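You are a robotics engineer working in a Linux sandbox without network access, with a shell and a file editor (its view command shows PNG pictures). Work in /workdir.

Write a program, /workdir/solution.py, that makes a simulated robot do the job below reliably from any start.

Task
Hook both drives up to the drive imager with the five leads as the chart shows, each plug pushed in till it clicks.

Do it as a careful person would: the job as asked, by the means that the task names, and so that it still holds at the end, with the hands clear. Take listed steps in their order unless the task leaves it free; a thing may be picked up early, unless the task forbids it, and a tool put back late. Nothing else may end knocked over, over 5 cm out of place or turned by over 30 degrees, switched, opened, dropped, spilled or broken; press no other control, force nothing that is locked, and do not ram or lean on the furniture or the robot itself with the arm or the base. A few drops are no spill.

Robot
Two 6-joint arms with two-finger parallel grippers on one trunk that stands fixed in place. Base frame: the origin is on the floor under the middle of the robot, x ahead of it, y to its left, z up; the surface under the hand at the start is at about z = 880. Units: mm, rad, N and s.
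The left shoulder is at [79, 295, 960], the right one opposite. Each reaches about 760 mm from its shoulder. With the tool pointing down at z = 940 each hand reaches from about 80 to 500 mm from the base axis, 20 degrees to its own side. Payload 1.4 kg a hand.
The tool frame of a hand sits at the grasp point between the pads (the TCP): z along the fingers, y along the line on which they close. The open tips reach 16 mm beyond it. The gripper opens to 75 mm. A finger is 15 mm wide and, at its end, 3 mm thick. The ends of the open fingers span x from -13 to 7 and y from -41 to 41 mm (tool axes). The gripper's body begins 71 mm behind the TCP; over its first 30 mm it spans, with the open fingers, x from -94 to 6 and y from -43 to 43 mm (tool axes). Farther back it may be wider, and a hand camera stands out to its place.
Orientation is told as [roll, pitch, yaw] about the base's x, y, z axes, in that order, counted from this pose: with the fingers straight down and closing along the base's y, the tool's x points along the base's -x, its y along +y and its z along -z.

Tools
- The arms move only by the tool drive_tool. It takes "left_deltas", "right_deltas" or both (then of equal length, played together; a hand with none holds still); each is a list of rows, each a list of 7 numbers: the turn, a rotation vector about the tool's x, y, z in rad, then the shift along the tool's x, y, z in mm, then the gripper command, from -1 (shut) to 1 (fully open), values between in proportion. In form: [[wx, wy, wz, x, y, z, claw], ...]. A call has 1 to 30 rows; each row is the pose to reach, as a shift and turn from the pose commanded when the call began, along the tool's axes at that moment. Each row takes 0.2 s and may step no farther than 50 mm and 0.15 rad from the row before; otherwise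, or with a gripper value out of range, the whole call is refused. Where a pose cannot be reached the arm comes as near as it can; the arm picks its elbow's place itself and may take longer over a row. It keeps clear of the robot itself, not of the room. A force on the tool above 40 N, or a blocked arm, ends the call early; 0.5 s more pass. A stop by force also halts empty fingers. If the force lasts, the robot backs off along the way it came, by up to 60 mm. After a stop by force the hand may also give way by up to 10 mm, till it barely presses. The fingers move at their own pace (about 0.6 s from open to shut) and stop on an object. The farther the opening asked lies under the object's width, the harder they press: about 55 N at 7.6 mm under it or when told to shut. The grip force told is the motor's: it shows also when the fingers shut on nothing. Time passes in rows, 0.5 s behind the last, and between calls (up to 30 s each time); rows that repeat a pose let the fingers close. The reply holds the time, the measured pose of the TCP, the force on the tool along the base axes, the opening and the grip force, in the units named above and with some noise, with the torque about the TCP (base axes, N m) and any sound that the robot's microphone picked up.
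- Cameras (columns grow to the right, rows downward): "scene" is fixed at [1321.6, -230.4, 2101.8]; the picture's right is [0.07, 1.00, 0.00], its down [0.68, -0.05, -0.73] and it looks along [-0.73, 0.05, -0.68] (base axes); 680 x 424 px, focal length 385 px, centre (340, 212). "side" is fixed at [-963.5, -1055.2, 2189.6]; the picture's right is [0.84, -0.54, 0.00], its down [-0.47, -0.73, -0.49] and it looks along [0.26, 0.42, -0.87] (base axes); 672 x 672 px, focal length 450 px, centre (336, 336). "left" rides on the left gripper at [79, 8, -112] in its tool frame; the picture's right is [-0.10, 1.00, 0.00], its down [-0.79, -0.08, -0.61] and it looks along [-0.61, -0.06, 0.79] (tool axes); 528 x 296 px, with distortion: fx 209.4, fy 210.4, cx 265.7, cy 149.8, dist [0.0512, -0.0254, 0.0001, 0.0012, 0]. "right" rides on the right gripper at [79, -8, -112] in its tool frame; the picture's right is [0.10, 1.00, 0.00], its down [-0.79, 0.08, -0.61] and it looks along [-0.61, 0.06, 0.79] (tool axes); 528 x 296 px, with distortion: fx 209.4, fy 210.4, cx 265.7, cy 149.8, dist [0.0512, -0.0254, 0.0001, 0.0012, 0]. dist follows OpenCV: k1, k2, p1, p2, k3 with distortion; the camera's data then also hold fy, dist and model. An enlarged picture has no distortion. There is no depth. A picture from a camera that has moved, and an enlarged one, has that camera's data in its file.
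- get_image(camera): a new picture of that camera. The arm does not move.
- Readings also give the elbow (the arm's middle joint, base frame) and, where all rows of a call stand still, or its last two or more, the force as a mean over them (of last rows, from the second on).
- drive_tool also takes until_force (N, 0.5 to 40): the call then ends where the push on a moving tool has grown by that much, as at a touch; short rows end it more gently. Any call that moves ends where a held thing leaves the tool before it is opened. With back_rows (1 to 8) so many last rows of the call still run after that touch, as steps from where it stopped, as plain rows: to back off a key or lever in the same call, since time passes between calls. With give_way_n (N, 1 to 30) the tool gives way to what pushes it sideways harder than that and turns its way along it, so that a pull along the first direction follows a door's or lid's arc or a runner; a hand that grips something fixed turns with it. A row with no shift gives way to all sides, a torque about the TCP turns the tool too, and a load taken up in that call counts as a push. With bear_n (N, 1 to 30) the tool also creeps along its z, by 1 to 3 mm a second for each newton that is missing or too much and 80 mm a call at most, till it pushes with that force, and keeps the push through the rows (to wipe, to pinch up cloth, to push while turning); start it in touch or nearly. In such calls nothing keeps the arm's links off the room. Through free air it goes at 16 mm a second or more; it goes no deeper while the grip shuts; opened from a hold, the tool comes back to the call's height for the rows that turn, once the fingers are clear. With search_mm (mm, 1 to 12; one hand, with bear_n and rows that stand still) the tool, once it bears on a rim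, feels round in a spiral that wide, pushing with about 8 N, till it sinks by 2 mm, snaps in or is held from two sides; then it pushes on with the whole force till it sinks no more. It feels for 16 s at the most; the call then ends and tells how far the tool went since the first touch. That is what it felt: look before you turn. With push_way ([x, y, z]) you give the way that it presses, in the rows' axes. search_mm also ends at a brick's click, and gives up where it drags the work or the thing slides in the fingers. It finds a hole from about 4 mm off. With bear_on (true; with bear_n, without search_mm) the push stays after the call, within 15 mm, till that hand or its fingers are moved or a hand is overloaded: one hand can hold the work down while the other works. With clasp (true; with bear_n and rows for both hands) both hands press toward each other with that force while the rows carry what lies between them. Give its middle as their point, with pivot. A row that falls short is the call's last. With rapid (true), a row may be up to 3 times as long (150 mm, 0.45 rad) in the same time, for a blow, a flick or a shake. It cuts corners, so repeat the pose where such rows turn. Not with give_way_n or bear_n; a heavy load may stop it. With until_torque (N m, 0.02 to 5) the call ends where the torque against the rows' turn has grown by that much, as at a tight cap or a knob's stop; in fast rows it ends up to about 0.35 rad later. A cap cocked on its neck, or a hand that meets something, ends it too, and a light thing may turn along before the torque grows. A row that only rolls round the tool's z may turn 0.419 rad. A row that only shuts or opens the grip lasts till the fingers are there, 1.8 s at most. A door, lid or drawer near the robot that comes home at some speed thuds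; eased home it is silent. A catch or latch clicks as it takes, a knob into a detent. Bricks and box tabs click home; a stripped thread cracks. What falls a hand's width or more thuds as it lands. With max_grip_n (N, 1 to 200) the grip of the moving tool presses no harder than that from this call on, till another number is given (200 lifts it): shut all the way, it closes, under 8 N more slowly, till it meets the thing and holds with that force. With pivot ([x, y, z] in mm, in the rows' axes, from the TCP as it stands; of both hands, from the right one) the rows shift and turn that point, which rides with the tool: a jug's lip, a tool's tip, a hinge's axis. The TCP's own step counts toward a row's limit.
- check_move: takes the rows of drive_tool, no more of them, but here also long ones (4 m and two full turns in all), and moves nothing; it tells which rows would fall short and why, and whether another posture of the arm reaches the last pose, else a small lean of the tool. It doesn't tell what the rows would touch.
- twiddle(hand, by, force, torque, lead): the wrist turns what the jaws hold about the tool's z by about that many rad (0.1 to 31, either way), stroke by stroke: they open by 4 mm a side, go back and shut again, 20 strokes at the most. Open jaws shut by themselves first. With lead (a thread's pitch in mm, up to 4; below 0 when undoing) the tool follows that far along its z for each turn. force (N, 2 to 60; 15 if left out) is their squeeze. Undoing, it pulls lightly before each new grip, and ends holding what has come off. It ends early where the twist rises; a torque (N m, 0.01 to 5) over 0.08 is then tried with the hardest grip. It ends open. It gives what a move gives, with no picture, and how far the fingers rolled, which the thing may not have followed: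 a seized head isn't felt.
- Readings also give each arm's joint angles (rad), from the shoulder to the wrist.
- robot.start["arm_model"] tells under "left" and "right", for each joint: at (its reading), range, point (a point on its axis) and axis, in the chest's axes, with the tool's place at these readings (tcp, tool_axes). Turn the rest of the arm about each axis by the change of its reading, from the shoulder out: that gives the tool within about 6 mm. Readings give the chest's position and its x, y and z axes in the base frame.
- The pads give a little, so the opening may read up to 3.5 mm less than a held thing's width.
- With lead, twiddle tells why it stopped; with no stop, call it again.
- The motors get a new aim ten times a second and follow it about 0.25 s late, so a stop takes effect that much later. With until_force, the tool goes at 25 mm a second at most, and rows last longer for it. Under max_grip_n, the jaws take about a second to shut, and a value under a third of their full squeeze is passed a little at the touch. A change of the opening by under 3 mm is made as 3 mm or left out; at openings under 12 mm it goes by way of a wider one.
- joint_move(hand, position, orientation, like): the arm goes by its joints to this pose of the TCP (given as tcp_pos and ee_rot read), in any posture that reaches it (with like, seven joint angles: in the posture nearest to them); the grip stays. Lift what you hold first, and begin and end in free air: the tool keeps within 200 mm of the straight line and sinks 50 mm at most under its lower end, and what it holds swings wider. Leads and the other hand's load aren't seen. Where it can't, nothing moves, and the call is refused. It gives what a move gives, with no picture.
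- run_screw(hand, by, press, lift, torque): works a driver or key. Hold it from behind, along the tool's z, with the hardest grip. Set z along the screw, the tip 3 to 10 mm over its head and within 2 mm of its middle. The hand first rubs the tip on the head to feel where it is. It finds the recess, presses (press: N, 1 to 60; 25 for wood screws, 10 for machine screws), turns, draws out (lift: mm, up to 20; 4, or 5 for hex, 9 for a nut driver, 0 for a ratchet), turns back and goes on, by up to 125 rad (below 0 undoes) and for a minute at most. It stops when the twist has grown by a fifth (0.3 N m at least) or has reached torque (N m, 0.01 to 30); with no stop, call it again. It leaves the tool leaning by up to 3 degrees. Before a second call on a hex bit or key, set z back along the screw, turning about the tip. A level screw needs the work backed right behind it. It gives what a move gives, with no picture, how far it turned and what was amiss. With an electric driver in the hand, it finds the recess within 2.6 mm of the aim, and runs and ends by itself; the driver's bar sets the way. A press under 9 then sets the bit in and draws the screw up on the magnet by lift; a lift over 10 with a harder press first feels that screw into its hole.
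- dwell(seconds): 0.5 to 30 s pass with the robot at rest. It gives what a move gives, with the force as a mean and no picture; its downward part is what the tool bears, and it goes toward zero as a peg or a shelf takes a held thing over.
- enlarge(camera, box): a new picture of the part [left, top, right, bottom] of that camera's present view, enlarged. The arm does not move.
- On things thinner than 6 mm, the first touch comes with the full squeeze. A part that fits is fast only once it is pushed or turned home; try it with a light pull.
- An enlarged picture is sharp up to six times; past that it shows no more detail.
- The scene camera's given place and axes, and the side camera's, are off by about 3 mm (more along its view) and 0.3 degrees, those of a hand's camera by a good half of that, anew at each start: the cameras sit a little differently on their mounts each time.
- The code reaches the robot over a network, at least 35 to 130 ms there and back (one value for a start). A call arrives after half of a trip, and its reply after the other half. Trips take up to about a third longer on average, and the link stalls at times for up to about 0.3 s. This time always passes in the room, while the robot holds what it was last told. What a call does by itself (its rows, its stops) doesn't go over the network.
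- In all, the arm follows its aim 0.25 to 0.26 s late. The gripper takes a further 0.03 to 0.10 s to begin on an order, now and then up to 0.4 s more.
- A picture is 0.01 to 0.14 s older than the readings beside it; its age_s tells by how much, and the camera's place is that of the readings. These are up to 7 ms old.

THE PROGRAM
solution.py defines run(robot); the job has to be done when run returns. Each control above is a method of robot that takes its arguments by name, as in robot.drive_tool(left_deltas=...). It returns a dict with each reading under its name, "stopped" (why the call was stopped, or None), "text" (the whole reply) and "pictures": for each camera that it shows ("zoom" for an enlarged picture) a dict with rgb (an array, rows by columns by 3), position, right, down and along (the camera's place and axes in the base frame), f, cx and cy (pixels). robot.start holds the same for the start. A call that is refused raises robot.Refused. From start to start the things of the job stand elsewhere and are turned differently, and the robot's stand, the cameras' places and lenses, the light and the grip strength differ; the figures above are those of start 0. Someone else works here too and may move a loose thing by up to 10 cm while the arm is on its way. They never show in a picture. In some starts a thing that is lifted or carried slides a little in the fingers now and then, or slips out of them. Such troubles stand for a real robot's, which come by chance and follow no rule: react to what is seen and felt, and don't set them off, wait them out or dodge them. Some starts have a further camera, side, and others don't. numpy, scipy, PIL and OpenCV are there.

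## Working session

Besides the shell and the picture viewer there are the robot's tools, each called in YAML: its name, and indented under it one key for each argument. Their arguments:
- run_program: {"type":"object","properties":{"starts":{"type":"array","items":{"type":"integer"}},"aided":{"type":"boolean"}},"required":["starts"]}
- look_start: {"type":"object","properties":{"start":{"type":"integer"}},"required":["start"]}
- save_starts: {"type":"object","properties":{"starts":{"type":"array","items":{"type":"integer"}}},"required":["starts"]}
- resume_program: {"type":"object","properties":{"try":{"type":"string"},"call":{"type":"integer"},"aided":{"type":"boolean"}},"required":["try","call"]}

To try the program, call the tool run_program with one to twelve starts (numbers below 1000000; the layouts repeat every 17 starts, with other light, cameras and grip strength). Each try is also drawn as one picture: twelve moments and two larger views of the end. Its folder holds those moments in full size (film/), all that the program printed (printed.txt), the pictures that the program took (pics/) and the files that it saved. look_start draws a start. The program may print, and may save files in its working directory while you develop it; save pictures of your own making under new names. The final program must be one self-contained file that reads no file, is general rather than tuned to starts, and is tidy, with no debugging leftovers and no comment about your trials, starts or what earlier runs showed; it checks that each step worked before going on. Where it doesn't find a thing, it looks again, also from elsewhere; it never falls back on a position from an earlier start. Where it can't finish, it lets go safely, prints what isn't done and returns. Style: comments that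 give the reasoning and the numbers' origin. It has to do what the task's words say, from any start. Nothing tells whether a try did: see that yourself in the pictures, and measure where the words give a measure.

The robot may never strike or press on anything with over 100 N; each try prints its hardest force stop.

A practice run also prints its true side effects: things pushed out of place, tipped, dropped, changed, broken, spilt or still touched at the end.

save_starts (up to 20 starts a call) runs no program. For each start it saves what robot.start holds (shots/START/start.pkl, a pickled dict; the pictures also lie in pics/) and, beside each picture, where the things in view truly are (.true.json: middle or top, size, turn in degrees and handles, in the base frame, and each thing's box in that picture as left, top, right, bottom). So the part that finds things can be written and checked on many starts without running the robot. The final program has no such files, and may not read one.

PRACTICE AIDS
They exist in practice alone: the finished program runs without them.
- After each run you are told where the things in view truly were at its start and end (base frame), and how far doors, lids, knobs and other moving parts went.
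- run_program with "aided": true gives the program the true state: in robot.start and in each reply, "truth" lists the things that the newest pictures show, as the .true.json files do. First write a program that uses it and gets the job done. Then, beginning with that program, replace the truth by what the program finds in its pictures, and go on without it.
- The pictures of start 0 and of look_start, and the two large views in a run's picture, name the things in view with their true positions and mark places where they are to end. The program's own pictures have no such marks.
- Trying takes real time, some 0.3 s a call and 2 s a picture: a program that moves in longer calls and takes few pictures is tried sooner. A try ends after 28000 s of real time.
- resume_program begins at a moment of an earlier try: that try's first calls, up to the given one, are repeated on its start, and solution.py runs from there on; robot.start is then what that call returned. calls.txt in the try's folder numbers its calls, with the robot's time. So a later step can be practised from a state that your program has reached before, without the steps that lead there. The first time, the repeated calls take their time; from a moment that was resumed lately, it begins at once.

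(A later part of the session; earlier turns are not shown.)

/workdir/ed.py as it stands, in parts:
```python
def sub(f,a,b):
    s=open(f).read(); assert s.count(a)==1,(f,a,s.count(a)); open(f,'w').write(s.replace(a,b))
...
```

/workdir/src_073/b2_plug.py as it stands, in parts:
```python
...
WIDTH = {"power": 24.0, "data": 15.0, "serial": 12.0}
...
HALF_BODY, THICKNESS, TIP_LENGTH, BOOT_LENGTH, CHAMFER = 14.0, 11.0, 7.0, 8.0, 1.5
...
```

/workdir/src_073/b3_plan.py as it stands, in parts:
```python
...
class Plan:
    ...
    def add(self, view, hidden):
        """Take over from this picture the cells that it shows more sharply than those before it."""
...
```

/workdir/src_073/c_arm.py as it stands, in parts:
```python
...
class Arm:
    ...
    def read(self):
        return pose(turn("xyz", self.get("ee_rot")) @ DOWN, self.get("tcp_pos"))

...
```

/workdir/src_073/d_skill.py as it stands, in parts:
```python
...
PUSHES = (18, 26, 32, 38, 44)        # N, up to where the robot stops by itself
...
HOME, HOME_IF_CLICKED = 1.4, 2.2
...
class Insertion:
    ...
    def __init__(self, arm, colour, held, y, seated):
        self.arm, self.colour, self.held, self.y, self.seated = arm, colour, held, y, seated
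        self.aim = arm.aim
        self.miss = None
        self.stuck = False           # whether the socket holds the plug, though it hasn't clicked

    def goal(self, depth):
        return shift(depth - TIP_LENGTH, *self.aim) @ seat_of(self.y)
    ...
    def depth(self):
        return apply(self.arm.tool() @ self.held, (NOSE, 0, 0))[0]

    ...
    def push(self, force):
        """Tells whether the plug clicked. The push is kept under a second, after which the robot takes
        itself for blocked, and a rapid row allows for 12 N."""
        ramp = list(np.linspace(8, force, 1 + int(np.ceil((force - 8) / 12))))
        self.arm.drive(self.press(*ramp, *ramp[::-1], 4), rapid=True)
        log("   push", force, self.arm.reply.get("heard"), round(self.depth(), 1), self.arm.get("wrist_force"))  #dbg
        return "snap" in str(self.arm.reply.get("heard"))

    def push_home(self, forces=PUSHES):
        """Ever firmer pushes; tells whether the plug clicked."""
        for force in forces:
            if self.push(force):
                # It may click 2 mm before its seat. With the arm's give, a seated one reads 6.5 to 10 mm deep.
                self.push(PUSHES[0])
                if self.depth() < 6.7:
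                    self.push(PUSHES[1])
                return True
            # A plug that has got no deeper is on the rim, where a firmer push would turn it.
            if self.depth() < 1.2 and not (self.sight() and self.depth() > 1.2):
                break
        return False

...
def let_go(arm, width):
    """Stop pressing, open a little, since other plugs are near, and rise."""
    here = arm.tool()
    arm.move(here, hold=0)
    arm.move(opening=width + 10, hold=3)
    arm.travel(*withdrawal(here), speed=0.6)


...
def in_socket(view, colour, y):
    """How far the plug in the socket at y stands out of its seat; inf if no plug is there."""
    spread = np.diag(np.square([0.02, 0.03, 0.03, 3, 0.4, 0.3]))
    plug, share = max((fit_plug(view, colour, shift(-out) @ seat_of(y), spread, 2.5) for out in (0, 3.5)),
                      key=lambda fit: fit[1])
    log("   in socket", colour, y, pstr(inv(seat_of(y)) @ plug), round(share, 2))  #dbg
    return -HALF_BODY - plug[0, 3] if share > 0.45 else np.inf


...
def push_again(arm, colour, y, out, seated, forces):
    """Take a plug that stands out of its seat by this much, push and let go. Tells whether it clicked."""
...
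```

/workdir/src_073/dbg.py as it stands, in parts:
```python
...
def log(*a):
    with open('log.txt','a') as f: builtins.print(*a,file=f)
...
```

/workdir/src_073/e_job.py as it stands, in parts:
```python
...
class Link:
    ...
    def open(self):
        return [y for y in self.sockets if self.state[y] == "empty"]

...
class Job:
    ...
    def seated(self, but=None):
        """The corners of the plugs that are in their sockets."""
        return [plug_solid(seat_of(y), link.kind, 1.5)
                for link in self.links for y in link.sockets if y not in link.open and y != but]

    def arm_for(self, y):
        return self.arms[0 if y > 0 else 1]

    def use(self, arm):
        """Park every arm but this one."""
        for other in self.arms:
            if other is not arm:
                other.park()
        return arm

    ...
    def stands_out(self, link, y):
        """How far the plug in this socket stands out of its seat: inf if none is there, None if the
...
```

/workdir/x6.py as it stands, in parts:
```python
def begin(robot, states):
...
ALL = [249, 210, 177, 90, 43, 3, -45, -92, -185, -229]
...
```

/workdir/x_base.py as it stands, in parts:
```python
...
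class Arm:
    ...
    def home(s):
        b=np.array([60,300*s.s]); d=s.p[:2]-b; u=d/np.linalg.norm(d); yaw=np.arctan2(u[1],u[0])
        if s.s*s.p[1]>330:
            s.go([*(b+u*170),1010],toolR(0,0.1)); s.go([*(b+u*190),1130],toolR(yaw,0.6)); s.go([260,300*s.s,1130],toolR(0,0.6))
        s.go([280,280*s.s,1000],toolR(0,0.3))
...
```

```bash
cd /workdir && cat src/e_job.py
```

```text
# ---------------------------------------------------------------- the job

# The chart's five leads, each with its left socket first. A cord that is in stands out as an arch,
# under which no loose plug may slide. So the leads overlap in turn from the middle outward, and
# each one waits on the outer side of those before it.
CHART = [("green", "source serial", "imager source serial"),
         ("red", "source data", "imager source data"),
         ("yellow", "source power", "imager source power"),
         ("yellow", "imager target power", "target power"),
         ("blue", "imager target data", "target data")]
SPAN = 175.0          # a plug that lies farther to the side of its fellow is drawn along by the stiff cord
MOST_SPAN = 390.0     # and that far at most, so that it is drawn a cord's length and no more
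TIME_LIMIT = 3600.0   # s: six minutes a plug, after which trying on would only do harm
CARRY_COST = 150.0    # what one more carry counts as in choosing where to lay a lead


class Link:
    """A line of the chart."""

    def __init__(self, colour, *names):
        self.colour, self.kind, self.names = colour, KIND[colour], names
        self.sockets = [SOCKETS[name] for name in names]
        self.state = dict.fromkeys(self.sockets, "empty")          # or "part way", or "home"
        self.clicked = set()                                       # sockets whose plug was heard to click
        self.middle = np.mean(self.sockets)
        self.zone = self.sockets[1] - 25, self.sockets[0] + 25     # what its cord takes up once it is in
        self.sites = []                                            # where its lead has been laid down
        self.carries = 0                                           # how often that has been tried
        self.misses = 0                                            # tries in a row that got no plug in
        self.rolls = (1, -1)                                       # the ways to roll a plug flat, the next first

    @property
    def open(self):
        return [y for y in self.sockets if self.state[y] == "empty"]

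    @property
    def anchor(self):
        """The socket that has its plug, while the other is open."""
        return next(y for y in self.sockets if y not in self.open)

    def overlap(self, low, high):
        return max(0, min(high, self.zone[1]) - max(low, self.zone[0]))

    def leaves_clear(self, socket, y, others):
        """Whether a plug that lies at y stays clear of these links' cords when its fellow goes into this socket."""
        ends, half = socket + np.clip(y - socket, -SPAN, SPAN), WIDTH[self.kind] / 2
        return not any(other.overlap(ends - half, ends + half) for other in others)


class Job:
    """Chooses, from a fresh plan of the bench each time, the next step toward the chart's hook-up."""

    def __init__(self, robot):
        self.arms = [Arm(robot, "left"), Arm(robot, "right")]
        self.links = [Link(*line) for line in CHART]
        self.plan, self.loose = None, []
        self.avoid = []                 # places where a grip on a cord, or putting a plug down, has been tried

    def seated(self, but=None):
        """The corners of the plugs that are in their sockets."""
        return [plug_solid(seat_of(y), link.kind, 1.5)
                for link in self.links for y in link.sockets if y not in link.open and y != but]

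    def arm_for(self, y):
        return self.arms[0 if y > 0 else 1]

    def use(self, arm):
        """Park every arm but this one."""
        for other in self.arms:
            if other is not arm:
                other.park()
        return arm

    def look_at(self, *patches):
        """Add these patches to the plan, and find in it the leads that are still wanted."""
        for x, y in patches:
            self.use(self.arm_for(y)).look_over(self.plan, x, y)
        colours = {link.colour for link in self.links if link.open}
        self.loose = [lead for colour in sorted(colours) for lead in self.plan.loose(colour)]
        show(self)  #dbg

    def lead_for(self, link):
        """The loose lead that serves this link: of its colour, and nearer to it than to the other such link."""
        def distance(lead, to):
            if len(to.open) == 1:
                return lead.gap_to((BOOT_X, to.anchor)) + 200 * len(lead.plugs) - 400
            return np.hypot(lead.middle[0], lead.middle[1] - to.middle)

        rivals = [other for other in self.links if other.colour == link.colour and other.open]
        leads = [lead for lead in self.loose if lead.colour == link.colour]
        if len(leads) < len(rivals):
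            leads = [lead for lead in leads if min(rivals, key=lambda to: distance(lead, to)) is link]
        return min(leads, key=lambda lead: distance(lead, link), default=None)

    def survey(self, link):
        """Look till the link's lead is found: in front of the devices, then beside and behind them."""
        side = np.sign(link.middle)
        self.plan = Plan(self.seated())
        for count, patches in enumerate([
                [(-130, -200 * side), (-130, 200 * side)], [(130, 350 * side)], [(-60, 400 * side), (-130, 30 * side)],
                [(130, -350 * side)], [(-60, -400 * side), (170, 250 * side), (170, -250 * side)]]):
            self.look_at(*patches)
            lead = self.lead_for(link)
            if lead and (count >= 2 or len(lead.plugs) == 2 and len(lead.cords[0]) * STRIDE > 200):
                return lead
        return None

    def survey_loose_end(self, link):
        """Look for a lead's second plug; if none shows, go by the cord that leaves its first."""
        self.plan = Plan(self.seated())
        for patches in ([(-130, link.middle)], [(-130, link.anchor - 170), (-130, link.anchor + 170)]):
            self.look_at(*patches)
            lead = self.lead_for(link)
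            if lead and np.hypot(*lead.middle - (BOOT_X, link.anchor)) < CORD_LENGTH + 30:
                return lead
        self.plan = Plan(self.seated())
        self.look_at((-130, link.anchor))
        return self.plan.trailing(link.colour, seat_of(link.anchor))

    def anchored(self, lead):
        """Whether this lead has a plug in a socket: carrying it would pull that out by the cord."""
        return any(lead is self.lead_for(link) for link in self.links if len(link.open) == 1)

    def uppermost(self, lead):
        """The loose lead that lies on this one, or on that in turn; this one if none does."""
        free = [other for other in self.loose if not self.anchored(other)]
        for _ in range(2):
            lead = next((other for other in free if other is not lead and self.plan.lies_on(other, lead)), lead)
        return lead

    def link_for(self, lead, serving):
        """The link that a loose lead is meant for, while this one is being served."""
        if lead is self.lead_for(serving):
            return serving
        links = [link for link in self.links if link.colour == lead.colour and link.open]
        return min(links, key=lambda link: (link is serving, abs(link.middle - lead.middle[1])))

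    def sites(self, lead, serving, waiting):
        """The places along the bench's front for this lead, the best first: each with how bad it is,
        and the loose leads that lie there. waiting holds the leads that wait for this one to be
        moved, each with the place that it is meant for."""
        link = self.link_for(lead, serving)
        before = [other for other in self.links if other is not link and (
            other is serving or len(other.open) < 2 or self.links.index(other) < self.links.index(link))]
        # A lead that has been laid twice and is still in the way is hardly worth laying again.
        moves = {other: max(0, len(self.link_for(other, serving).sites) - 1) for other in self.loose}
        sites = []
        for y in np.arange(UPSTAND_Y + 110, 430, 6):
            spans = [way * (y - socket) + LAID_HALF for socket, way in zip(link.sockets, (-1, 1))
                     if way * (y - socket) > 0 and link.leaves_clear(socket, y + way * LAID_HALF, before)]
            span = min(spans, default=np.inf)
            cost = 0.1 * abs(y - link.middle) + (0.3 * max(0, span - SPAN) if span < MOST_SPAN - 15 else 2 * CARRY_COST)
            cost += 8 * sum(other.overlap(y - LAID_HALF - 20, y + LAID_HALF + 20) for other in before)
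            cost += 8 * sum(max(0, 2 * LAID_HALF + 50 - abs(y - place)) for _, place in waiting)
            cost += 40 * sum(abs(y - place) < 10 for place in link.sites)
            strands = [(x, y + side * LAID_HALF) for x in range(-230, -20, 15) for side in (-1, -0.3, 0.3, 1)]
            gaps = {other: other.gap_to(strands).min() for other in self.loose if other is not lead}
            there = [other for other, gap in gaps.items() if gap < 18]
            cost += sum(min(0.4 * max(0, 36 - gap) ** 2, CARRY_COST) for gap in gaps.values())
            cost += 40 * sum(moves[other] for other in there)
            if not any(other in there for other, _ in waiting):
                sites.append((cost, y, there))
        return sorted(sites, key=lambda site: site[0])

    def move_lead(self, lead, serving, waiting=()):
        """Carry a lead toward its sockets, or out of the way of the link that is being served; if its
        best place is taken, carry the lead that lies there instead. False if nothing can be carried."""
        if self.anchored(lead):
            return False
        sites, options = self.sites(lead, serving, waiting), []
        for grip in [grip for arm in self.arms for grip in cord_grips(arm, lead, self.plan, self.avoid)]:
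            chosen = []
            for cost, y, there in sites:
                if len(chosen) < 4 and all(abs(y - other) > 50 for other in chosen):
                    path = grip.lay_path(y)
                    if all(grip.arm.slack(T) > -0.02 and lean_of(T) < 0.75 for T in path):
                        chosen.append(y)
                        options.append((cost + grip.cost + 40 * lean_of(path[1]), grip, y, there))
        barred = set()
        for cost, grip, y, there in sorted(options, key=lambda option: option[0]):
            if grip in barred or barred.intersection(there):
                continue
            if there:
                log(" site", y, "for", lead.colour, "taken by", there[0].colour, round(cost))  #dbg
                if self.move_lead(there[0], serving, (*waiting, (lead, y))):
                    return True
                barred.add(there[0])
            elif not self.use(grip.arm).free_of_itself(shift(z=130) @ grip.tool, grip.tool):
                barred.add(grip)
            elif grip.arm.free_of_itself(*grip.lay_path(y)):
                log("CARRY", lead.colour, lead.middle, "by", grip.arm.side, "at", grip.point, "longer", grip.longer, "lean", round(lean_of(grip.tool), 2), "to", y, "cost", round(grip.cost), round(cost))  #dbg
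                link = self.link_for(lead, serving)
                link.carries += 1
                if carry(lead, grip, y, self.plan):
                    link.sites.append(y)
                else:
                    log("  CARRY FAILED")  #dbg
                    self.avoid.append(grip.point)
                return True
        log("NO CARRY", lead.colour, lead.middle, len(options))  #dbg
        return False

    def shift_loose_end(self, link, lead):
        """Move a lead's loose end by its cord: low along the bench if it may lie under a cord, its own
        included, else through the air to the open side. False if the cord can't be taken."""
        home, heights = link.anchor, self.plan.heights()
        covered = lead.plugs and not self.has_room(link, lead.plugs[0], self.plan.clearance(lead))
        options = []
        for grip in [grip for arm in self.arms for grip in cord_grips(arm, lead, self.plan, self.avoid, along=60)]:
            path = grip.draw_path()
            if np.linalg.norm(path[0][:2, 3] - grip.tool[:2, 3]) > 20:
                options.append((grip.cost + (-400 if covered or lead.crossed else 400), grip, path))
            for bend in () if covered else (2.2, -2.2, 1.8, -1.8):
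                clear = link.leaves_clear(home, home + SPAN * np.sign(bend), self.arches(link))
                cost = 200 * (not clear) + 40 * abs(bend + grip.way) + 100 * (2.2 - abs(bend))
                path = grip.swing_path(home, bend)
                if abs(bend + grip.way + grip.arm.turn_between(grip.tool, path[-1])) < np.pi:
                    options.append((grip.cost + cost, grip, path))
        for _, grip, path in sorted(options, key=lambda option: option[0]):
            if (all(grip.arm.slack(T) > -0.02 and keeps_clear(heights, T, 30) for T in path)
                    and self.use(grip.arm).free_of_itself(shift(z=130) @ grip.tool, grip.tool, *path)):
                log("DRAW" if len(path) == 1 else "SWING", lead.colour, grip.arm.side, grip.point, grip.along, pstr(path[-1]))  #dbg
                draw(lead, grip, path, self.plan)
                self.avoid.append(grip.point)
                return True
        log("NO DRAW", len(options))  #dbg
        return False

    def way_in(self, link, plug, y, heights):
        """An arm and a tilt with which this plug can go straight into the socket at y, if any. Only
        in the bench's front half may the robot's own body be in the way."""
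        arms = sorted(self.arms, key=lambda arm: arm is not self.arm_for(y + plug[1, 3]))
        for arm, tilt in () if on_its_side(plug) else itertools.product(arms, TILTS):
            tool = plug_grip(plug, tilt)
            if (can_take(arm, tool, WIDTH[link.kind], heights) and arm.slack(plug_grip(seat_of(y), tilt)) > 0.05
                    and (plug[0, 3] > -125 or self.use(arm).free_of_itself(shift(z=100) @ tool, tool))):
                return arm, tilt
        return None

    def arches(self, link):
        """The other links that have a plug in."""
        return [other for other in self.links if other is not link and len(other.open) < 2]

    def has_room(self, link, plug, clearance):
        """Whether no other cord runs over this plug or where the fingers go."""
        half = WIDTH[link.kind] / 2
        return read_plan(clearance, apply(plug, block((-18, -8, 2), (-half - 3, 0, half + 3), (0,)))).min() > 4

    def first_plug(self, link, lead):
        """Which plug of a loose lead can go straight into which socket, if any, and by which arm and tilt."""
        heights = self.plan.heights()
        plugs = sorted(lead.plugs, key=lambda plug: -plug[1, 3])
        if len(plugs) < 2 or not all(abs(roll_of(plug)) < 0.5 and abs(heading(plug)) < 0.9 for plug in plugs):
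            return None
        clearance, options = self.plan.clearance(lead), []
        for first, other, y, way in ((*plugs, link.open[0], -1), (*plugs[::-1], link.open[1], 1)):
            if first[2, 0] < -0.17:     # a cord that holds its rear up by 10 degrees would turn it in the fingers
                continue
            # The plug that stays must end neither under the first one nor among other cords.
            span = way * (other[1, 3] - y)
            if (32 < span < MOST_SPAN and other[0, 3] < -30 and self.has_room(link, first, clearance)
                    and link.leaves_clear(y, other[1, 3], self.arches(link))):
                way_in = self.way_in(link, first, y, heights)
                if way_in:
                    cost = span + 100 * (way_in[0] is not self.arm_for(link.middle))
                    options.append((cost + CARRY_COST * len(self.in_the_way(link, lead, y)), first, y, *way_in))
        return min(options, key=lambda option: option[0])[1:] if options else None

    def any_plug(self, link, lead):
        """For a lead that has one plug in, or can't be laid anew: any plug that can go into an open socket,
        with that socket, the arm and the tilt. Two loose plugs keep their sides, or the cord would cross."""
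        plugs = sorted(lead.plugs, key=lambda plug: -plug[1, 3])
        pairs = zip(plugs, link.open) if len(plugs) == len(link.open) else itertools.product(plugs, link.open)
        for plug, y in sorted(pairs, key=lambda pair: abs(pair[0][1, 3] - pair[1])):
            way_in = self.way_in(link, plug, y, self.plan.heights())
            if way_in:
                return plug, y, *way_in
        return None

    def in_the_way(self, link, lead, y):
        """The other loose leads that lie before this link's sockets, or between its lead and the one at y."""
        ys = [*link.zone, y, *(plug[1, 3] for plug in lead.plugs)]
        return [other for other in self.loose if other is not lead and other.lies_in((-170, 0), (min(ys), max(ys)))]

    def move_plug(self, link, lead, places):
        """Put a lead's one loose plug down at the first of these places that is free and in reach."""
        plug, heights, clearance = lead.plugs[0], self.plan.heights(), self.plan.clearance(lead)
        width, bent = across(plug, link.kind), [*ways_along(lead.cords[0]), wrap(heading(plug) + np.pi)][0]
        grips = [(arm, tilt, reverse) for reverse in (False, True) for tilt in (0.3, 0.55, 0.0) for arm in self.arms
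                 if can_take(arm, plug_grip(plug, tilt, reverse), width, heights)]
        for place in places:
            room = read_plan(clearance, apply(place, [(-20, 0, 0), (0, 0, 0), (20, 0, 0)])).min()
            if room < WIDTH[link.kind] / 2 + 14 or place[1, 3] < UPSTAND_Y + 90:
                continue
            for (arm, *grip), roll in itertools.product(grips, link.rolls if on_its_side(plug) else (0,)):
                # A plug on its side is rolled by 55 degrees, past where it topples, and let go 14 mm up.
                rolled = shift(z=14 * abs(roll)) @ place @ pose(turn("x", 0.96 * roll))
                tool = rolled @ inv(place) @ plug_grip(place, *grip)
                # Turned the wrong way round, the plug would leave a full twist in the cord and spring away.
                wound = bent + arm.turn_between(plug_grip(plug, *grip), tool) - wrap(heading(place) + np.pi)
                if not can_take(arm, tool, width, heights) or abs(wound) > max(np.pi, 2 * abs(bent) - np.pi):
                    continue
                if not self.use(arm).free_of_itself(shift(z=100) @ plug_grip(plug, *grip), plug_grip(plug, *grip)):
                    grips = [other for other in grips if other != (arm, *grip)]
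                elif arm.free_of_itself(shift(z=70) @ tool, tool, *withdrawal(tool)):
                    log("PLACE", link.colour, pstr(plug), "to", pstr(place), arm.side, grip, roll)  #dbg
                    link.misses += 1
                    link.rolls = (-roll, roll) if roll else link.rolls      # a twisted cord allows only one way
                    if take_plug(arm, link.colour, plug, self.plan, *grip) is not None:
                        set_down(arm, width, tool)
                        self.avoid.append(place[:2, 3])
                    return True
            if not grips:
                break
        log("NO PLACE", pstr(plug), len(grips))  #dbg
        return False

    def place_plug(self, link, lead):
        """Put a lead's second plug where, and as, it can be taken for its socket."""
        plug, heights, home, places = lead.plugs[0], self.plan.heights(), link.anchor, []
        choices = range(-190, -55, 20), range(60, 200, 18), (0.1, 0.5, 0.9, 1.3), (1, -1)
        for x, aside, yaw, side in itertools.product(*choices):
            place = lying(x, home + side * aside, side * yaw, link.kind)
            clear = x < -165 or link.leaves_clear(home, place[1, 3], self.arches(link))
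            if clear and np.hypot(x - BOOT_X, aside) < SPAN + 35:
                # It stays best where its cord would leave it: 105 mm out, a span aside, turned outward.
                strain = 0.5 * abs(x + 105) + abs(aside - SPAN) + 60 * abs(yaw - 0.9)
                tried = sum(np.linalg.norm(place[:2, 3] - spot) < 25 for spot in self.avoid)
                places.append((strain + 0.3 * np.linalg.norm((place - plug)[:2, 3]) + 60 * tried, place))
        places.sort(key=lambda place: place[0])
        usable = (place for _, place in places if self.way_in(link, place, link.open[0], heights))
        return self.move_plug(link, lead, usable)

    def plug_in(self, link, plug, y, arm, tilt):
        """Take this plug and push it into the socket at y; if it doesn't go in, put it back."""
        log("PLUG", link.colour, pstr(plug), "to", y, arm.side, "tilt", tilt)  #dbg
        link.misses += 1
        held = take_plug(self.use(arm), link.colour, plug, self.plan, tilt)
        if held is None:
            return
        taken, insertion = arm.tool(), Insertion(arm, link.colour, held, y, self.seated())
        if insertion.run():
            log("  PUSH OK")  #dbg
            link.state[y], link.misses = "home", 0
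            link.clicked.add(y)
            let_go(arm, WIDTH[link.kind])
        elif insertion.stuck:
            log("  PUSH FAILED True")  #dbg
            # Let go, it straightens itself in the socket.
            link.state[y] = "part way"
            let_go(arm, WIDTH[link.kind])
            self.make_sure(link, y)
        else:
            log("  PUSH FAILED False")  #dbg
            set_down(arm, WIDTH[link.kind], taken)

    def stands_out(self, link, y):
        """How far the plug in this socket stands out of its seat: inf if none is there, None if the
        socket can't be made out. Unless it is plainly home, it is seen from a second place, and
        from a third if those two disagree."""
        seen, hidden = [], self.seated() + [plug_solid(seat_of(y), link.kind, 3)]
        for back in (75, 115, 50, 95):
            view = view_of_sockets(self.use(self.arm_for(y)), y, hidden, back)
            if view:
                seen.append(in_socket(view, link.colour, y))
                if seen[0] < HOME / 2 or len(seen) == 2 and np.isclose(*seen, atol=0.5) or len(seen) == 3:
                    break
        return np.median([out for out in seen if out < np.inf] or seen) if seen else None

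    def make_sure(self, link, y):
        """See whether the plug is home in this socket, and push it on if it may be only part way in."""
        for pushes in range(3):
            out = self.stands_out(link, y)
            if out is None:
                return
            limit = HOME_IF_CLICKED if pushes and y in link.clicked else HOME
            link.state[y] = "home" if out < limit else "part way" if out < np.inf else "empty"
            if out > HOME_IF_CLICKED:
                link.clicked.discard(y)
            if link.state[y] != "part way" or pushes == 2:
                return
            log("AGAIN", link.colour, y, out)  #dbg
            # One that has clicked won't click again, and a stop by force would back the hand off, plug and all.
            forces = PUSHES[:2] if y in link.clicked else PUSHES
            if push_again(self.arm_for(y), link.colour, y, out, self.seated(but=y), forces):
                link.clicked.add(y)

    def first_end(self, link, stubborn):
        """One step toward getting a lead's first plug in. False if there is nothing to try."""
        lead = self.survey(link)
        if lead is None:
            return False
        step = self.first_plug(link, lead)
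        # With one plug in, a lead can't fall off the bench: so one that carries badly goes in as it lies.
        if not step and lead.middle[0] < -30 and (lead.hangs or link.carries >= 4):
            step = self.any_plug(link, lead)
        in_the_way = self.in_the_way(link, lead, step[1]) if step else []
        on_top = self.uppermost(lead)
        for other in [on_top] * (on_top is not lead) + [lead] * (stubborn or not step) + in_the_way:
            if self.move_lead(self.uppermost(other), link):
                return True
        step = step or self.any_plug(link, lead)
        if step:
            self.plug_in(link, *step)
        return bool(step)

    def second_end(self, link, stubborn):
        """One step toward getting a lead's second plug in. False if there is nothing to try."""
        lead = self.survey_loose_end(link)
        if lead is None:
            return False
        if not lead.plugs:
            return self.shift_loose_end(link, lead)
        covered = not self.has_room(link, lead.plugs[0], self.plan.clearance(lead))
        if (stubborn or covered) and self.shift_loose_end(link, lead):
            return True
        step = self.any_plug(link, lead)
        if step:
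            self.plug_in(link, *step)
            return True
        return self.place_plug(link, lead) or self.shift_loose_end(link, lead)

    def attempt(self, step, *arguments):
        """A step that breaks off on an error puts down what it holds and counts as one to try again."""
        try:
            return step(*arguments)
        except Exception as error:
            log("ERROR", traceback.format_exc())  #dbg
            print(f"Had to break off {step.__name__}: {error!r}")
            for arm in self.arms:
                if arm.opening == 0:
                    here = arm.tool()
                    set_down(arm, WIDTH["power"], pose(here[:3, :3], (-90, here[1, 3], 20)))
            return True

    def orient(self):
        for arm in self.arms:
            if not arm.oriented:
                self.use(arm).find_devices()

    def connect(self, link):
        """Work on a link till both its plugs are in. Every step begins with a fresh look, so what has
        slipped or been moved is simply found again. A plug that fails twice is laid down anew."""
        for _ in range(20):
            if not link.open or max(arm.reply["clock"] for arm in self.arms) > TIME_LIMIT:
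                return
            stubborn, link.misses = link.misses >= 2, link.misses if link.misses < 2 else 0
            if not self.attempt(self.first_end if len(link.open) == 2 else self.second_end, link, stubborn):
                return

    def undone(self):
        return [(link, name, link.state[y]) for link in self.links for name, y in zip(link.names, link.sockets)
                if link.state[y] != "home"]

    def do(self):
        """Connect all links and then see that every plug is still home; go over it up to twice more."""
        for _ in range(3):
            self.attempt(self.orient)
            if all(arm.oriented for arm in self.arms):
                for link in self.links:
                    log("=====", link.names)  #dbg
                    self.connect(link)
                for y, link in sorted((y, link) for link in self.links for y in link.sockets):
                    self.attempt(self.make_sure, link, y)
            if not self.undone():
                return


def run(robot):
    """Do the job and end with both hands open and parked."""
    robot = Rec(robot)  #dbg
    job = Job(robot)
    job.use(None)
    job.do()
    job.use(None)
    log("RESULT", job.undone())  #dbg
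    for link, name, state in job.undone():
        how = "not" if state == "empty" else "only part way"
        print(f"Not done: the {link.colour} lead is {how} in the {name} socket.")
    if not job.undone():
        print("All ten plugs are home.")
```

```bash
cd /workdir && grep -n -E "PLUG|push |PUSH|in socket|AGAIN|tip" runs/073_start324/log.txt | cut -c1-200 | sed -n 1,200p | grep -n -A14 "to 90" | head -60; echo; grep -E "in socket|AGAIN" runs/073_start324/log.txt | cut -c1-200
```

```text
35:292:PLUG yellow [-139.6  182.1    9.3] ypr [-40.8  21.    1.1] to 90 left tilt 0.5
36-303:    tip [-13.5   1.8   4.9] ypr [ 0.2 -0.8  0.6] miss [ 1.21 -1.52] aim [0.  0.7] tcp [437.2 153.8 791.5]
37-307:    tip [0.1 3.1 0.4] ypr [0.6 0.5 0.1] miss [3.13 0.15] aim [0.  0.7] tcp [452.  155.6 788.9]
38-311:    tip [-10.9   0.8   4.6] ypr [ 0.4 -0.7  0.8] miss [ 0.26 -0.69] aim [-2.19  0.59] tcp [439.7 152.5 791.6]
39-315:    tip [-0.1  1.9  0.1] ypr [1.1 0.  0.9] miss [ 1.91 -0.27] aim [-2.19  0.59] tcp [452.  153.9 788.4]
40-319:    tip [-14.9  -3.2   3.2] ypr [-0.8 -0.   0.5] miss [-4.25 -4.17] aim [-3.52  0.78] tcp [435.7 149.2 790.3]
41-323:    tip [ 0.5 -0.6 -0.1] ypr [1.  0.1 0.6] miss [-0.57 -0.16] aim [-3.52  0.78] tcp [452.3 151.4 788. ]
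42-324:   push 18 None 2.0 [-6.7  0.5 -1.4]
43-325:   push 26 None 5.6 [-5.9  1.8 -2.4]
44-327:   push 32 None 4.4 [-0.2 -0.6 -2.8]
45-329:   push 38 None 5.3 [-1.6  0.1 -0.5]
46-331:   push 44 snap 5.8 [-4.2 -0.2 -2.7]
47-332:   push 18 None 6.6 [-5.6 -1.  -3.4]
48-333:   push 26 None 6.5 [-6.9  1.9 -3.7]
49-334:  PUSH OK

   in socket blue -229.0 [ 0.2 -0.1  0.1] ypr [-0.5 -0.7  0. ] 0.89
   in socket yellow -185.0 [-0.1 -0.3  0.1] ypr [ 0.  -0.5  0.2] 0.92
   in socket blue -92 [-0.1 -0.4  0. ] ypr [ 0.5 -1.4  0.2] 0.84
   in socket yellow -45 [-0.5 -0.3 -0. ] ypr [ 0.6  0.7 -0.5] 0.82
   in socket green 3 [-1.2  0.7  0. ] ypr [-2.2 -0.9 -0.2] 0.83
   in socket green 3 [-1.2  0.7  0. ] ypr [-2.1 -1.1 -0.2] 0.84
   in socket red 43 [-0.1  0.2  0. ] ypr [ 0.  -1.1  0.2] 0.85
   in socket yellow 90 [-0.7 -0.1  0.1] ypr [ 0.6  3.2 -0. ] 0.75
   in socket green 177.0 [-0.2 -0.2  0. ] ypr [0.7 1.8 1.7] 0.89
   in socket red 210.0 [ 0.2 -0.4  0.1] ypr [ 1.6 -0.4  0.9] 0.91
   in socket yellow 249.0 [-0.3  0.   0.1] ypr [ 0.5 -1.5 -0.2] 0.83
```

```bash
cd /workdir && cat > /tmp/ps.py <<'E'
import glob,re,collections
rows=[]
for run in sorted(glob.glob('runs/0[6-7]*_start*')):
    n=int(run.split('/')[1][:3])
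    if n not in (62,65,71,72,73): continue
    try: L=open(run+'/log.txt').read().split('\n')
    except: continue
    cur=None
    for l in L:
        m=re.search(r'PLUG (\w+) .* to (-?[\d.]+) (\w+) tilt ([\d.]+)',l)
        if m: cur=dict(run=run[5:],col=m[1],y=float(m[2]),arm=m[3],tilt=float(m[4]),p=[])
        m=re.search(r'push (\d+) (.*?) (-?[\d.]+) \[',l)
        if m and cur: cur['p'].append((int(m[1]),'snap' in m[2],float(m[3])))
        if 'PUSH OK' in l and cur: rows.append(cur); cur=None
print(len(rows))
c=collections.Counter()
for r in rows:
    f=[p for p in r['p'] if p[1]][0]
    c[f[0]]+=1
print(c)
for r in sorted(rows,key=lambda r:r['p'][-1][2])[:45]:
    print(r['run'],r['col'],r['y'],r['arm'],r['tilt'],r['p'][-5:])
print()
for r in rows:
    f=[p for p in r['p'] if p[1]][0]
    if f[0]>=44: print(r['run'],r['col'],r['y'],r['arm'],r['tilt'],r['p'][-7:])
E
python3 /tmp/ps.py | cut -c1-190
```

```text
601
Counter({26: 296, 32: 161, 18: 139, 38: 4, 44: 1})
065_start294 yellow -185.0 right 0.5 [(18, True, 5.4), (18, False, 5.3)]
065_start273 blue -229.0 right 0.5 [(18, False, 1.2), (18, True, 5.7), (18, False, 5.7)]
065_start277 blue -229.0 right 0.5 [(18, True, 5.8), (18, False, 5.7)]
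071_start333 blue -229.0 right 0.5 [(18, True, 6.0), (18, False, 6.1), (26, False, 5.8)]
065_start278 green 177.0 left 0.5 [(18, False, 2.4), (26, True, 5.8), (18, False, 5.9)]
072_start318 blue -229.0 right 0.5 [(18, False, 4.4), (26, True, 6.3), (18, False, 6.3), (26, False, 6.0)]
072_start317 yellow -185.0 right 0.5 [(18, False, 0.5), (18, False, 2.7), (26, True, 6.0), (18, False, 6.5), (26, False, 6.1)]
072_start345 blue -229.0 right 0.5 [(18, False, 2.6), (26, True, 6.3), (18, False, 6.4), (26, False, 6.2)]
072_start379 blue -229.0 right 0.5 [(18, True, 6.3), (18, False, 6.5), (26, False, 6.2)]
073_start337 yellow 90.0 left 0.5 [(18, False, 3.7), (26, True, 6.3), (18, False, 5.9), (26, False, 6.2)]
062_start262 green 177.0 left 0.5 [(18, False, 2.2), (26, True, 6.5), (18, False, 6.3)]
062_start264 red 210.0 left 0.5 [(18, False, 1.7), (26, True, 6.3), (18, False, 6.3)]
062_start262 yellow -185.0 right 0.5 [(18, False, 2.6), (26, True, 6.8), (18, False, 6.4)]
062_start265 yellow -185.0 right 0.5 [(18, False, 0.4), (18, False, 1.5), (26, False, 4.2), (32, True, 5.0), (18, False, 6.4)]
062_start275 yellow -185.0 right 0.5 [(18, False, 2.2), (26, True, 6.3), (18, False, 6.4)]
065_start282 green 177.0 left 0.5 [(18, False, 2.8), (26, True, 6.3), (18, False, 6.4)]
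065_start292 blue -229.0 right 0.5 [(18, True, 6.2), (18, False, 6.4)]
072_start362 blue -229.0 right 0.5 [(18, False, 0.7), (18, True, 6.3), (18, False, 6.6), (26, False, 6.4)]
073_start337 blue -229.0 right 0.5 [(18, True, 6.4), (18, False, 6.2), (26, False, 6.4)]
073_start350 blue -229.0 right 0.5 [(18, True, 6.5), (18, False, 6.3), (26, False, 6.4)]
062_start262 blue -229.0 right 0.5 [(18, True, 6.3), (18, False, 6.5)]
071_start311 blue -229.0 right 0.5 [(18, True, 6.8), (18, False, 6.7), (26, False, 6.5)]
073_start324 yellow 90.0 left 0.5 [(32, False, 4.4), (38, False, 5.3), (44, True, 5.8), (18, False, 6.6), (26, False, 6.5)]
073_start339 blue -229.0 right 0.5 [(18, False, 3.2), (26, True, 6.6), (18, False, 6.6), (26, False, 6.5)]
073_start355 blue -229.0 right 0.5 [(18, True, 6.7), (18, False, 6.6), (26, False, 6.5)]
071_start307 blue -229.0 right 0.5 [(18, False, 0.3), (18, False, 2.0), (26, True, 6.5), (18, False, 6.5), (26, False, 6.6)]
072_start321 green 177.0 left 0.5 [(18, False, 2.3), (26, True, 6.5), (18, False, 6.6), (26, False, 6.6)]
073_start337 green 177.0 left 0.74 [(18, False, 2.4), (26, False, 3.3), (32, True, 6.7), (18, False, 6.5), (26, False, 6.6)]
062_start259 green 177.0 left 0.5 [(18, False, 2.0), (26, True, 6.9), (18, False, 6.7)]
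062_start261 green 177.0 left 0.5 [(18, False, 2.9), (26, True, 6.9), (18, False, 6.7)]
062_start265 blue -229.0 right 0.5 [(18, True, 7.0), (18, False, 6.7)]
065_start277 yellow -185.0 right 0.5 [(18, False, 2.2), (26, True, 6.6), (18, False, 6.7)]
071_start306 blue -229.0 right 0.5 [(18, True, 5.9), (18, False, 6.7), (26, False, 6.7)]
071_start313 yellow -185.0 right 0.5 [(18, False, 0.5), (18, False, 3.3), (26, True, 6.5), (18, False, 6.5), (26, False, 6.7)]
072_start317 green 177.0 left 0.5 [(18, False, 1.8), (26, True, 6.4), (18, False, 6.3), (26, False, 6.7)]
072_start317 blue -229.0 right 0.5 [(18, True, 6.8), (18, False, 6.7)]
072_start320 yellow -185.0 right 0.5 [(18, False, 2.7), (26, True, 6.2), (18, False, 6.2), (26, False, 6.7)]
073_start337 yellow -45.0 right 0.5 [(18, False, 2.2), (26, False, 4.5), (32, True, 6.8), (18, False, 6.7)]
073_start413 blue -229.0 right 0.5 [(18, True, 6.7), (18, False, 6.7)]
062_start259 red 210.0 left 0.5 [(18, False, 3.7), (26, True, 6.7), (18, False, 6.8)]
062_start264 yellow -185.0 right 0.5 [(18, False, 2.7), (26, True, 6.7), (18, False, 6.8)]
062_start264 blue -229.0 right 0.5 [(18, True, 6.7), (18, False, 6.8)]
062_start275 blue -229.0 right 0.5 [(18, False, 5.4), (26, True, 7.3), (18, False, 6.8)]
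065_start278 yellow -185.0 right 0.5 [(18, False, 0.5), (18, False, 3.5), (26, True, 6.5), (18, False, 6.8)]
065_start296 yellow -185.0 right 0.5 [(18, False, 0.6), (18, False, 3.5), (26, True, 6.7), (18, False, 6.8)]

073_start324 yellow 90.0 left 0.5 [(18, False, 2.0), (26, False, 5.6), (32, False, 4.4), (38, False, 5.3), (44, True, 5.8), (18, False, 6.6), (26, False, 6.5)]
```

```bash
cd /workdir && cat > /tmp/ps2.py <<'E'
import glob,re,collections,numpy as np
rows=[]
for run in sorted(glob.glob('runs/0[6-7]*_start*')):
    n=int(run.split('/')[1][:3])
    if n not in (62,65,71,72,73): continue
    try: L=open(run+'/log.txt').read().split('\n')
    except: continue
    for l in L:
        m=re.search(r'in socket (\w+) (-?[\d.]+) \[(.*?)\] ypr \[(.*?)\] ([\d.]+)',l)
        if m:
            p=np.array(m[3].split(),float); a=np.array(m[4].split(),float)
            rows.append((run[5:],m[1],float(m[2]),p,a,float(m[5])))
print(len(rows))
P=np.array([r[4][1] for r in rows]); print(np.percentile(P,[0,1,5,50,95,99,100]))
for r in sorted(rows,key=lambda r:-abs(r[4][1]))[:25]: print(r)
print()
for r in rows:
    if r[0]=='065_start294' and r[2]==-185: print(r)
E
python3 /tmp/ps2.py | cut -c1-190
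```

```text
720
[-2.6   -2.    -1.6   -0.6    1.3    1.581  3.2  ]
('073_start324', 'yellow', 90.0, array([-0.7, -0.1,  0.1]), array([ 0.6,  3.2, -0. ]), 0.75)
('062_start265', 'blue', -229.0, array([-0.4, -0.2,  0.1]), array([-0.1, -2.6,  0.2]), 0.93)
('065_start273', 'red', 210.0, array([-0.1,  0.2,  0.1]), array([ 0.3, -2.2, -0.4]), 0.92)
('062_start260', 'blue', -92.0, array([-0.4, -0.3,  0. ]), array([-0. , -2.1,  0.2]), 0.84)
('065_start282', 'yellow', -185.0, array([-0.4, -0.4,  0.1]), array([-0. , -2.1,  0.1]), 0.82)
('073_start350', 'green', 177.0, array([-0. ,  0.2,  0. ]), array([ 0.3, -2.1,  0.6]), 0.92)
('062_start264', 'red', 210.0, array([-0.2, -0.2,  0.1]), array([ 0.2, -2. , -0.1]), 0.93)
('062_start275', 'red', 210.0, array([-0.1,  0. ,  0.1]), array([ 0.5, -2. , -0.1]), 0.93)
('065_start272', 'yellow', 249.0, array([-0.3,  0.2,  0.1]), array([-0., -2.,  0.]), 0.81)
('065_start274', 'green', 3.0, array([-0.4, -0.3,  0. ]), array([-0.1, -2. , -0.2]), 0.76)
('071_start311', 'blue', -229.0, array([-0.1, -0.1,  0.1]), array([-0.2, -2. ,  0.2]), 0.92)
('071_start330', 'red', 210.0, array([0., 0., 0.]), array([ 0.2, -2. ,  0.9]), 0.93)
('072_start319', 'blue', -229.0, array([ 0. , -0.3,  0.1]), array([-0. , -2. ,  0.1]), 0.93)
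('071_start313', 'red', 210.0, array([-0.1, -0. ,  0. ]), array([ 0.2, -1.9,  0.5]), 0.92)
('072_start317', 'yellow', 90.0, array([-0.1,  0.3,  0. ]), array([-0.1,  1.9, -0. ]), 0.81)
('073_start347', 'yellow', -185.0, array([-0.1,  0.1,  0.1]), array([-0.4, -1.9, -0. ]), 0.83)
('062_start263', 'yellow', -185.0, array([-0.4, -0.5,  0.1]), array([-0.1, -1.8,  0.3]), 0.9)
('062_start265', 'yellow', -185.0, array([-0.2, -0.3,  0.1]), array([-0.2, -1.8,  0.1]), 0.79)
('071_start309', 'red', 210.0, array([-0.2,  0. ,  0.1]), array([ 0.6, -1.8,  0.4]), 0.93)
('071_start311', 'green', 3.0, array([-0.7,  0.1,  0. ]), array([-0.4, -1.8,  0.6]), 0.85)
('072_start315', 'green', 3.0, array([-0.2,  0.6,  0. ]), array([-1.4, -1.8,  0. ]), 0.85)
('072_start345', 'red', 210.0, array([0. , 0.2, 0.1]), array([ 0.1, -1.8, -0.2]), 0.92)
('072_start362', 'red', 210.0, array([-0.1,  0.1,  0. ]), array([ 0.2, -1.8,  0.5]), 0.93)
('072_start379', 'red', 210.0, array([-0.1, -0.1,  0.1]), array([ 0.5, -1.8, -0.1]), 0.93)
('073_start324', 'green', 177.0, array([-0.2, -0.2,  0. ]), array([0.7, 1.8, 1.7]), 0.89)

('065_start294', 'yellow', -185.0, array([-1.5, -0. ,  0. ]), array([-1.3,  0.8,  0.4]), 0.82)
('065_start294', 'yellow', -185.0, array([-0.6, -0.1,  0.1]), array([-1.2, -0.5,  0.2]), 0.82)
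```

```bash
cd /workdir && cat x7c.py; echo ------; cat x6.py; echo -----; cat src/dbg.py; cat b.sh; grep -n "" runs/073_start324/calls.txt | sed -n '325,345p' | cut -c1-160; tail -5 runs/073_start324/calls.txt | cut -c1-160
```

```text
def run(robot):
    robot, job = begin(robot, [])
    job.connect(job.links[0])
    job.use(None)
    log("RESULT", [l.state for l in job.links])
------

def begin(robot, states):
    robot = Rec(robot)
    robot.start = dict(robot.start)
    first = {s: robot.get_image(camera=s) for s in ("left", "right")}
    robot.start["pictures"] = {s: first[s]["pictures"][s] for s in first}
    job = Job(robot)
    for arm in job.arms:
        arm.in_step = False
        arm.travel(arm.tool())
        arm.park()
    job.orient()
    for link in job.links:
        for y in link.sockets:
            if y in states: link.state[y] = "home"; link.clicked.add(y)
    return robot, job
ALL = [249, 210, 177, 90, 43, 3, -45, -92, -185, -229]
def truth(robot, tag):
    r = robot.get_image(camera="scene")
    print(tag, sorted([(round(t['centre'][1],1), t['centre'][0]) for t in r['truth'] if 'plug' in t['name'] and 'module' not in t['name']]) if 'truth' in r else '')
-----

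import json, pickle, builtins, sys, traceback
np.set_printoptions(suppress=True, linewidth=200, precision=2)
def log(*a):
    with open('log.txt','a') as f: builtins.print(*a,file=f)
class Rec:
    def __init__(s,robot): pickle.dump(robot.start,open('start.pkl','wb')); s.robot=robot; s.start=robot.start; s.Refused=robot.Refused; s.n=0
    def __getattr__(s,name):
        def f(**kw):
            r=getattr(s.robot,name)(**kw); s.n+=1; s.last=r
            with open('rec.jsonl','a') as fh:
                fh.write(json.dumps({'n':s.n,'call':name,'kw':kw,'r':{k:v for k,v in r.items() if k not in('pictures','text')},'text':r['text'][:300]},default=lambda o:o.tolist())+'\n')
            return r
        return f
def state(A,tag=''):
    T=A.tool(); e=Rotation.from_matrix(T[:3,:3]@DOWN).as_euler('ZYX',degrees=True)
    q=inverse(A.sign,A.read())[0]; qt=inverse(A.sign,A.told)[0]
    extra={k:v for k,v in A.reply.items() if not k.startswith(('left','right','chest','pictures','text','clock','stopped','truth','arm_model','stops so far'))}
    log(A.robot.n,tag,A.side,T[:3,3].round(1),e.round(1),'cmd-read',(A.told-A.read())[:3,3].round(1),'dq',np.round((qt-q)*1000).astype(int),'F',A.get('wrist_force'),'M',A.get('ft_torque'),'w',A.get('width'),A.get('finger_force'),A.reply['stopped'] or '',extra or '')
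def outside(robot,X,r,cams=('scene',)):
    for cam in cams:
        p=robot.start['pictures'][cam] if cam in robot.start['pictures'] else robot.get_image(camera=cam)['pictures'][cam]
        d=np.array(X,float)-p['position']; u,v=p['cx']+p['f']*(d@p['right'])/(d@p['along']), p['cy']+p['f']*(d@p['down'])/(d@p['along'])
        h=r*p['f']/np.linalg.norm(d); H,W=p['rgb'].shape[:2]
        robot.enlarge(camera=cam,box=[int(max(0,u-h)),int(max(0,v-h*H/W)),int(min(W,u+h)),int(min(H,v+h*H/W))])
def pstr(T):
    return f"{T[:3,3].round(1)} ypr {Rotation.from_matrix(T[:3,:3]).as_euler('ZYX',degrees=True).round(1)}"
def overlay(view,plugs,name=None,k=2,devices=False):
    im=cv2.resize(view.rgb[:,:,::-1].astype(np.uint8),None,fx=k,fy=k,interpolation=cv2.INTER_CUBIC)
    for colour,T,*rest in plugs:
        _,uv,_,c=plug_outline(view,T,KIND[colour])
        for p,cc in zip(uv,c): cv2.circle(im,tuple(np.clip((p*k-0.5)*8,-9e4,9e4).round().astype(int).tolist()),7,(255,255,255) if cc else (255,0,255),-1,cv2.LINE_AA,3)
        if rest: cv2.putText(im,'%.2f'%rest[0],tuple(np.clip(view.project(T[:3,3])*k,-9e3,9e3).astype(int).tolist()),0,0.4,(255,255,0),1)
    if devices:
        for p in device_edges_in(view,view.camera,np.zeros(view.size[::-1],np.float32))[1]: cv2.circle(im,tuple(((p*k-0.5)*8).round().astype(int).tolist()),6,(0,255,0),-1,cv2.LINE_AA,3)
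    if name: cv2.imwrite(name,im)
    return im
def keep(view,name):
    with open(name+'.pkl','wb') as f: pickle.dump({'rgb':view.rgb.astype(np.uint8),'f':view.f,'cx':view.centre[0],'cy':view.centre[1],'camera':view.camera,'mat':view.mat,'hidden':getattr(view,'hidden',np.zeros(1)).astype(bool)},f)
def draw_plan(P,plugs=(),cords=(),name=None,marks=()):
    im=np.zeros(P.grain.shape+(3,),np.float32); im[P.grain<3]=40; im+=P.maps['mat'][...,None]*50
    for c,bgr in (('blue',(255,90,0)),('green',(0,220,0)),('red',(0,0,255)),('yellow',(0,220,220))):
        m=P.maps[c][...,None]; im=im*(1-m)+m*np.array(bgr)
    im=im[::-1,::-1].astype(np.uint8).copy()
    def px(p): return tuple(int(round(8*a)) for a in ((GRID[0,-1,1]-p[1])/CELL,(GRID[-1,0,0]-p[0])/CELL))
    for c,T,*sh in plugs:
        w=WIDTH[KIND[c]]/2; pts=[px(p) for p in apply(T,[(-14,-w,0),(14,-w,0),(24,0,0),(14,w,0),(-14,w,0)])]
        cv2.polylines(im,[np.array(pts)],True,(255,255,255) if abs(T[2,2])>0.8 else (255,0,255),1,cv2.LINE_AA,3)
        if sh: cv2.putText(im,'%d'%(100*sh[0]),tuple(a//8+4 for a in pts[2]),0,0.33,(255,255,255))
    for c in cords:
        for p in c: cv2.circle(im,px(p),8,(255,255,255),-1,cv2.LINE_AA,3)
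    for p in marks: cv2.circle(im,px(p),40,(255,0,255),1,cv2.LINE_AA,3)
    if name: cv2.imwrite(name,im)
    return im
def show(job):
    n=job.arms[0].robot.n
    draw_plan(job.plan,[(l.colour,T) for l in job.loose for T in l.plugs],[c for l in job.loose for c in l.cords],'plan%03d.png'%n)
    log(n,'seen',' | '.join(l.colour+' '+' '.join('(%d,%d,%d%s)'%(T[0,3],T[1,3],np.degrees(heading(T)),'' if abs(roll_of(T))<0.3 else ' ROLL%d'%np.degrees(roll_of(T))) for T in l.plugs)+' %s'%[len(c)*6-6 for c in l.cords] for l in job.loose))
_pending=[]; _look=Arm.look; _drive=Arm.drive
def _flush():
    with open('views.jsonl','a') as f:
        for n,v in _pending: f.write(json.dumps({'n':n,'camera':v.camera.tolist(),'mat':v.mat.tolist()})+'\n')
    _pending.clear()
def _mylook(self,*a,**k):
    v=_look(self,*a,**k); _pending.append((getattr(self.robot,'n',0),v)); return v
def _mydrive(self,*a,**k):
    _flush(); return _drive(self,*a,**k)
Arm.look=_mylook; Arm.drive=_mydrive
cd /workdir; cat src/a_geom.py src/b_view.py src/b2_plug.py src/b3_plan.py src/c_arm.py src/d_skill.py src/e_job.py src/dbg.py $1 > solution.py; python3 -c "import solution"
325:325 602.1 s drive_tool
326:326 602.1 s enlarge
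327:327 607.8 s drive_tool
328:328 607.8 s enlarge
329:329 607.9 s enlarge
330:330 610.4 s drive_tool
331:331 611.6 s drive_tool
332:332 612.9 s drive_tool
333:333 613.7 s drive_tool
334:334 618.5 s drive_tool
335:335 618.5 s enlarge
336:336 618.6 s enlarge
337:337 621.3 s drive_tool
338:338 621.3 s enlarge
339:339 621.5 s enlarge
340:340 623.1 s drive_tool
341:341 625.1 s drive_tool
342:342 626.6 s drive_tool
343:343 627.4 s drive_tool
344:344 628.7 s drive_tool
345:345 630.3 s drive_tool
681 1037.9 s enlarge
682 1038.9 s drive_tool
683 1039.0 s enlarge
684 1039.1 s enlarge
685 1041.9 s drive_tool
```

```bash
cd /workdir && cat > /tmp/e90.py <<'E'
from ed import *
f='src/d_skill.py'
sub(f,'''        self.stuck = False           # whether the socket holds the plug, though it hasn't clicked
''','''        self.stuck = False           # whether the socket holds the plug, though it hasn't clicked
        self.strained = False        # whether it clicked only under a very firm push, or reads shallow since
''')
sub(f,'''                    self.push(PUSHES[1])
                return True
''','''                    self.push(PUSHES[1])
                self.strained = force >= PUSHES[3] or self.depth() < 6.2
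                return True
''')
sub(f,'''    """How far the plug in the socket at y stands out of its seat; inf if no plug is there."""
''','''    """How far the plug in the socket at y stands out of its seat; inf if no plug is there. A seated one
    seems level to 2.6 degrees, so one that is tilted more counts as not plainly home."""
''')
sub(f,'''    return -HALF_BODY - plug[0, 3] if share > 0.45 else np.inf
''','''    return max(-HALF_BODY - plug[0, 3], HOME * (abs(plug[2, 0]) > 0.046)) if share > 0.45 else np.inf
''')
f='src/e_job.py'
sub(f,'''            link.clicked.add(y)
            let_go(arm, WIDTH[link.kind])
''','''            link.clicked.add(y)
            let_go(arm, WIDTH[link.kind])
            # Held askew, it may click and yet jam short of its seat. A fresh grip pushes it straight.
            if insertion.strained:
                log("STRAINED", link.colour, y)  #dbg
                push_again(arm, link.colour, y, 0.5, self.seated(but=y), PUSHES[:2])
''')
E
PYTHONPATH=. python3 /tmp/e90.py && cat x6.py > x8.py && cat >> x8.py <<'E'
def run(robot):
    robot, job = begin(robot, ALL)
    link = job.links[2]
    arm = job.use(job.arm_for(90))
    log("before", job.stands_out(link, 90))
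    push_again(arm, link.colour, 90, 0.5, job.seated(but=90), PUSHES[:2])
    log("after", job.stands_out(link, 90))
    job.use(None)
E
sh b.sh x8.py && grep -n "SOCKETS = " -A8 src/a_geom.py | head -20
```

```text
(no output)
```

resume_program:
  try: "073_start324"
  call: 685

```text
start 324: the program ran to its end; ended at 1085 s after 34 calls; force stops 0; side effects: none; picture: runs/074_start324/film.png
truly, at the start (base frame, mm): red data lead middle [283.0, -25.0, 743.0]; red data plug middle [379.0, -31.0, 745.0], turned -110.0 degrees; red data plug middle [359.0, -84.0, 745.0], turned -110.0 degrees; yellow power lead middle [358.0, 404.0, 743.0]; yellow power plug middle [449.0, 370.0, 745.0], turned -127.0 degrees; yellow power plug middle [415.0, 325.0, 745.0], turned -127.0 degrees; green serial lead middle [287.0, 68.0, 743.0]; green serial plug middle [379.0, 98.0, 745.0], turned -88.0 degrees; green serial plug middle [380.0, 42.0, 745.0], turned -88.0 degrees; yellow power lead middle [463.0, -304.0, 743.0]; yellow power plug middle [556.0, -278.0, 745.0], turned -91.0 degrees; yellow power plug middle [555.0, -334.0, 745.0], turned -91.0 degrees; blue data lead middle [286.0, 173.0, 743.0]; blue data plug middle [379.0, 197.0, 745.0], turned -92.0 degrees; blue data plug middle [377.0, 141.0, 745.0], turned -92.0 degrees
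truly, at the end (base frame, mm): red data lead middle [418.0, 172.0, 809.0]; red data plug middle [466.0, 108.0, 775.0], turned 90.0 degrees; red data plug middle [466.0, 275.0, 776.0], turned 90.0 degrees; yellow power lead middle [382.0, 232.0, 759.0]; yellow power plug middle [466.0, 314.0, 776.0], turned -90.0 degrees; yellow power plug middle [466.0, 155.0, 776.0], turned -90.0 degrees; green serial lead middle [383.0, 156.0, 757.0]; green serial plug middle [466.0, 242.0, 776.0], turned -89.0 degrees; green serial plug middle [465.0, 69.0, 776.0], turned -92.0 degrees; yellow power lead middle [379.0, -51.0, 758.0]; yellow power plug middle [466.0, 20.0, 776.0], turned -90.0 degrees; yellow power plug middle [466.0, -120.0, 776.0], turned -90.0 degrees; blue data lead middle [378.0, -95.0, 761.0]; blue data plug middle [466.0, -27.0, 776.0], turned -89.0 degrees; blue data plug middle [466.0, -164.0, 776.0], turned -90.0 degrees
```

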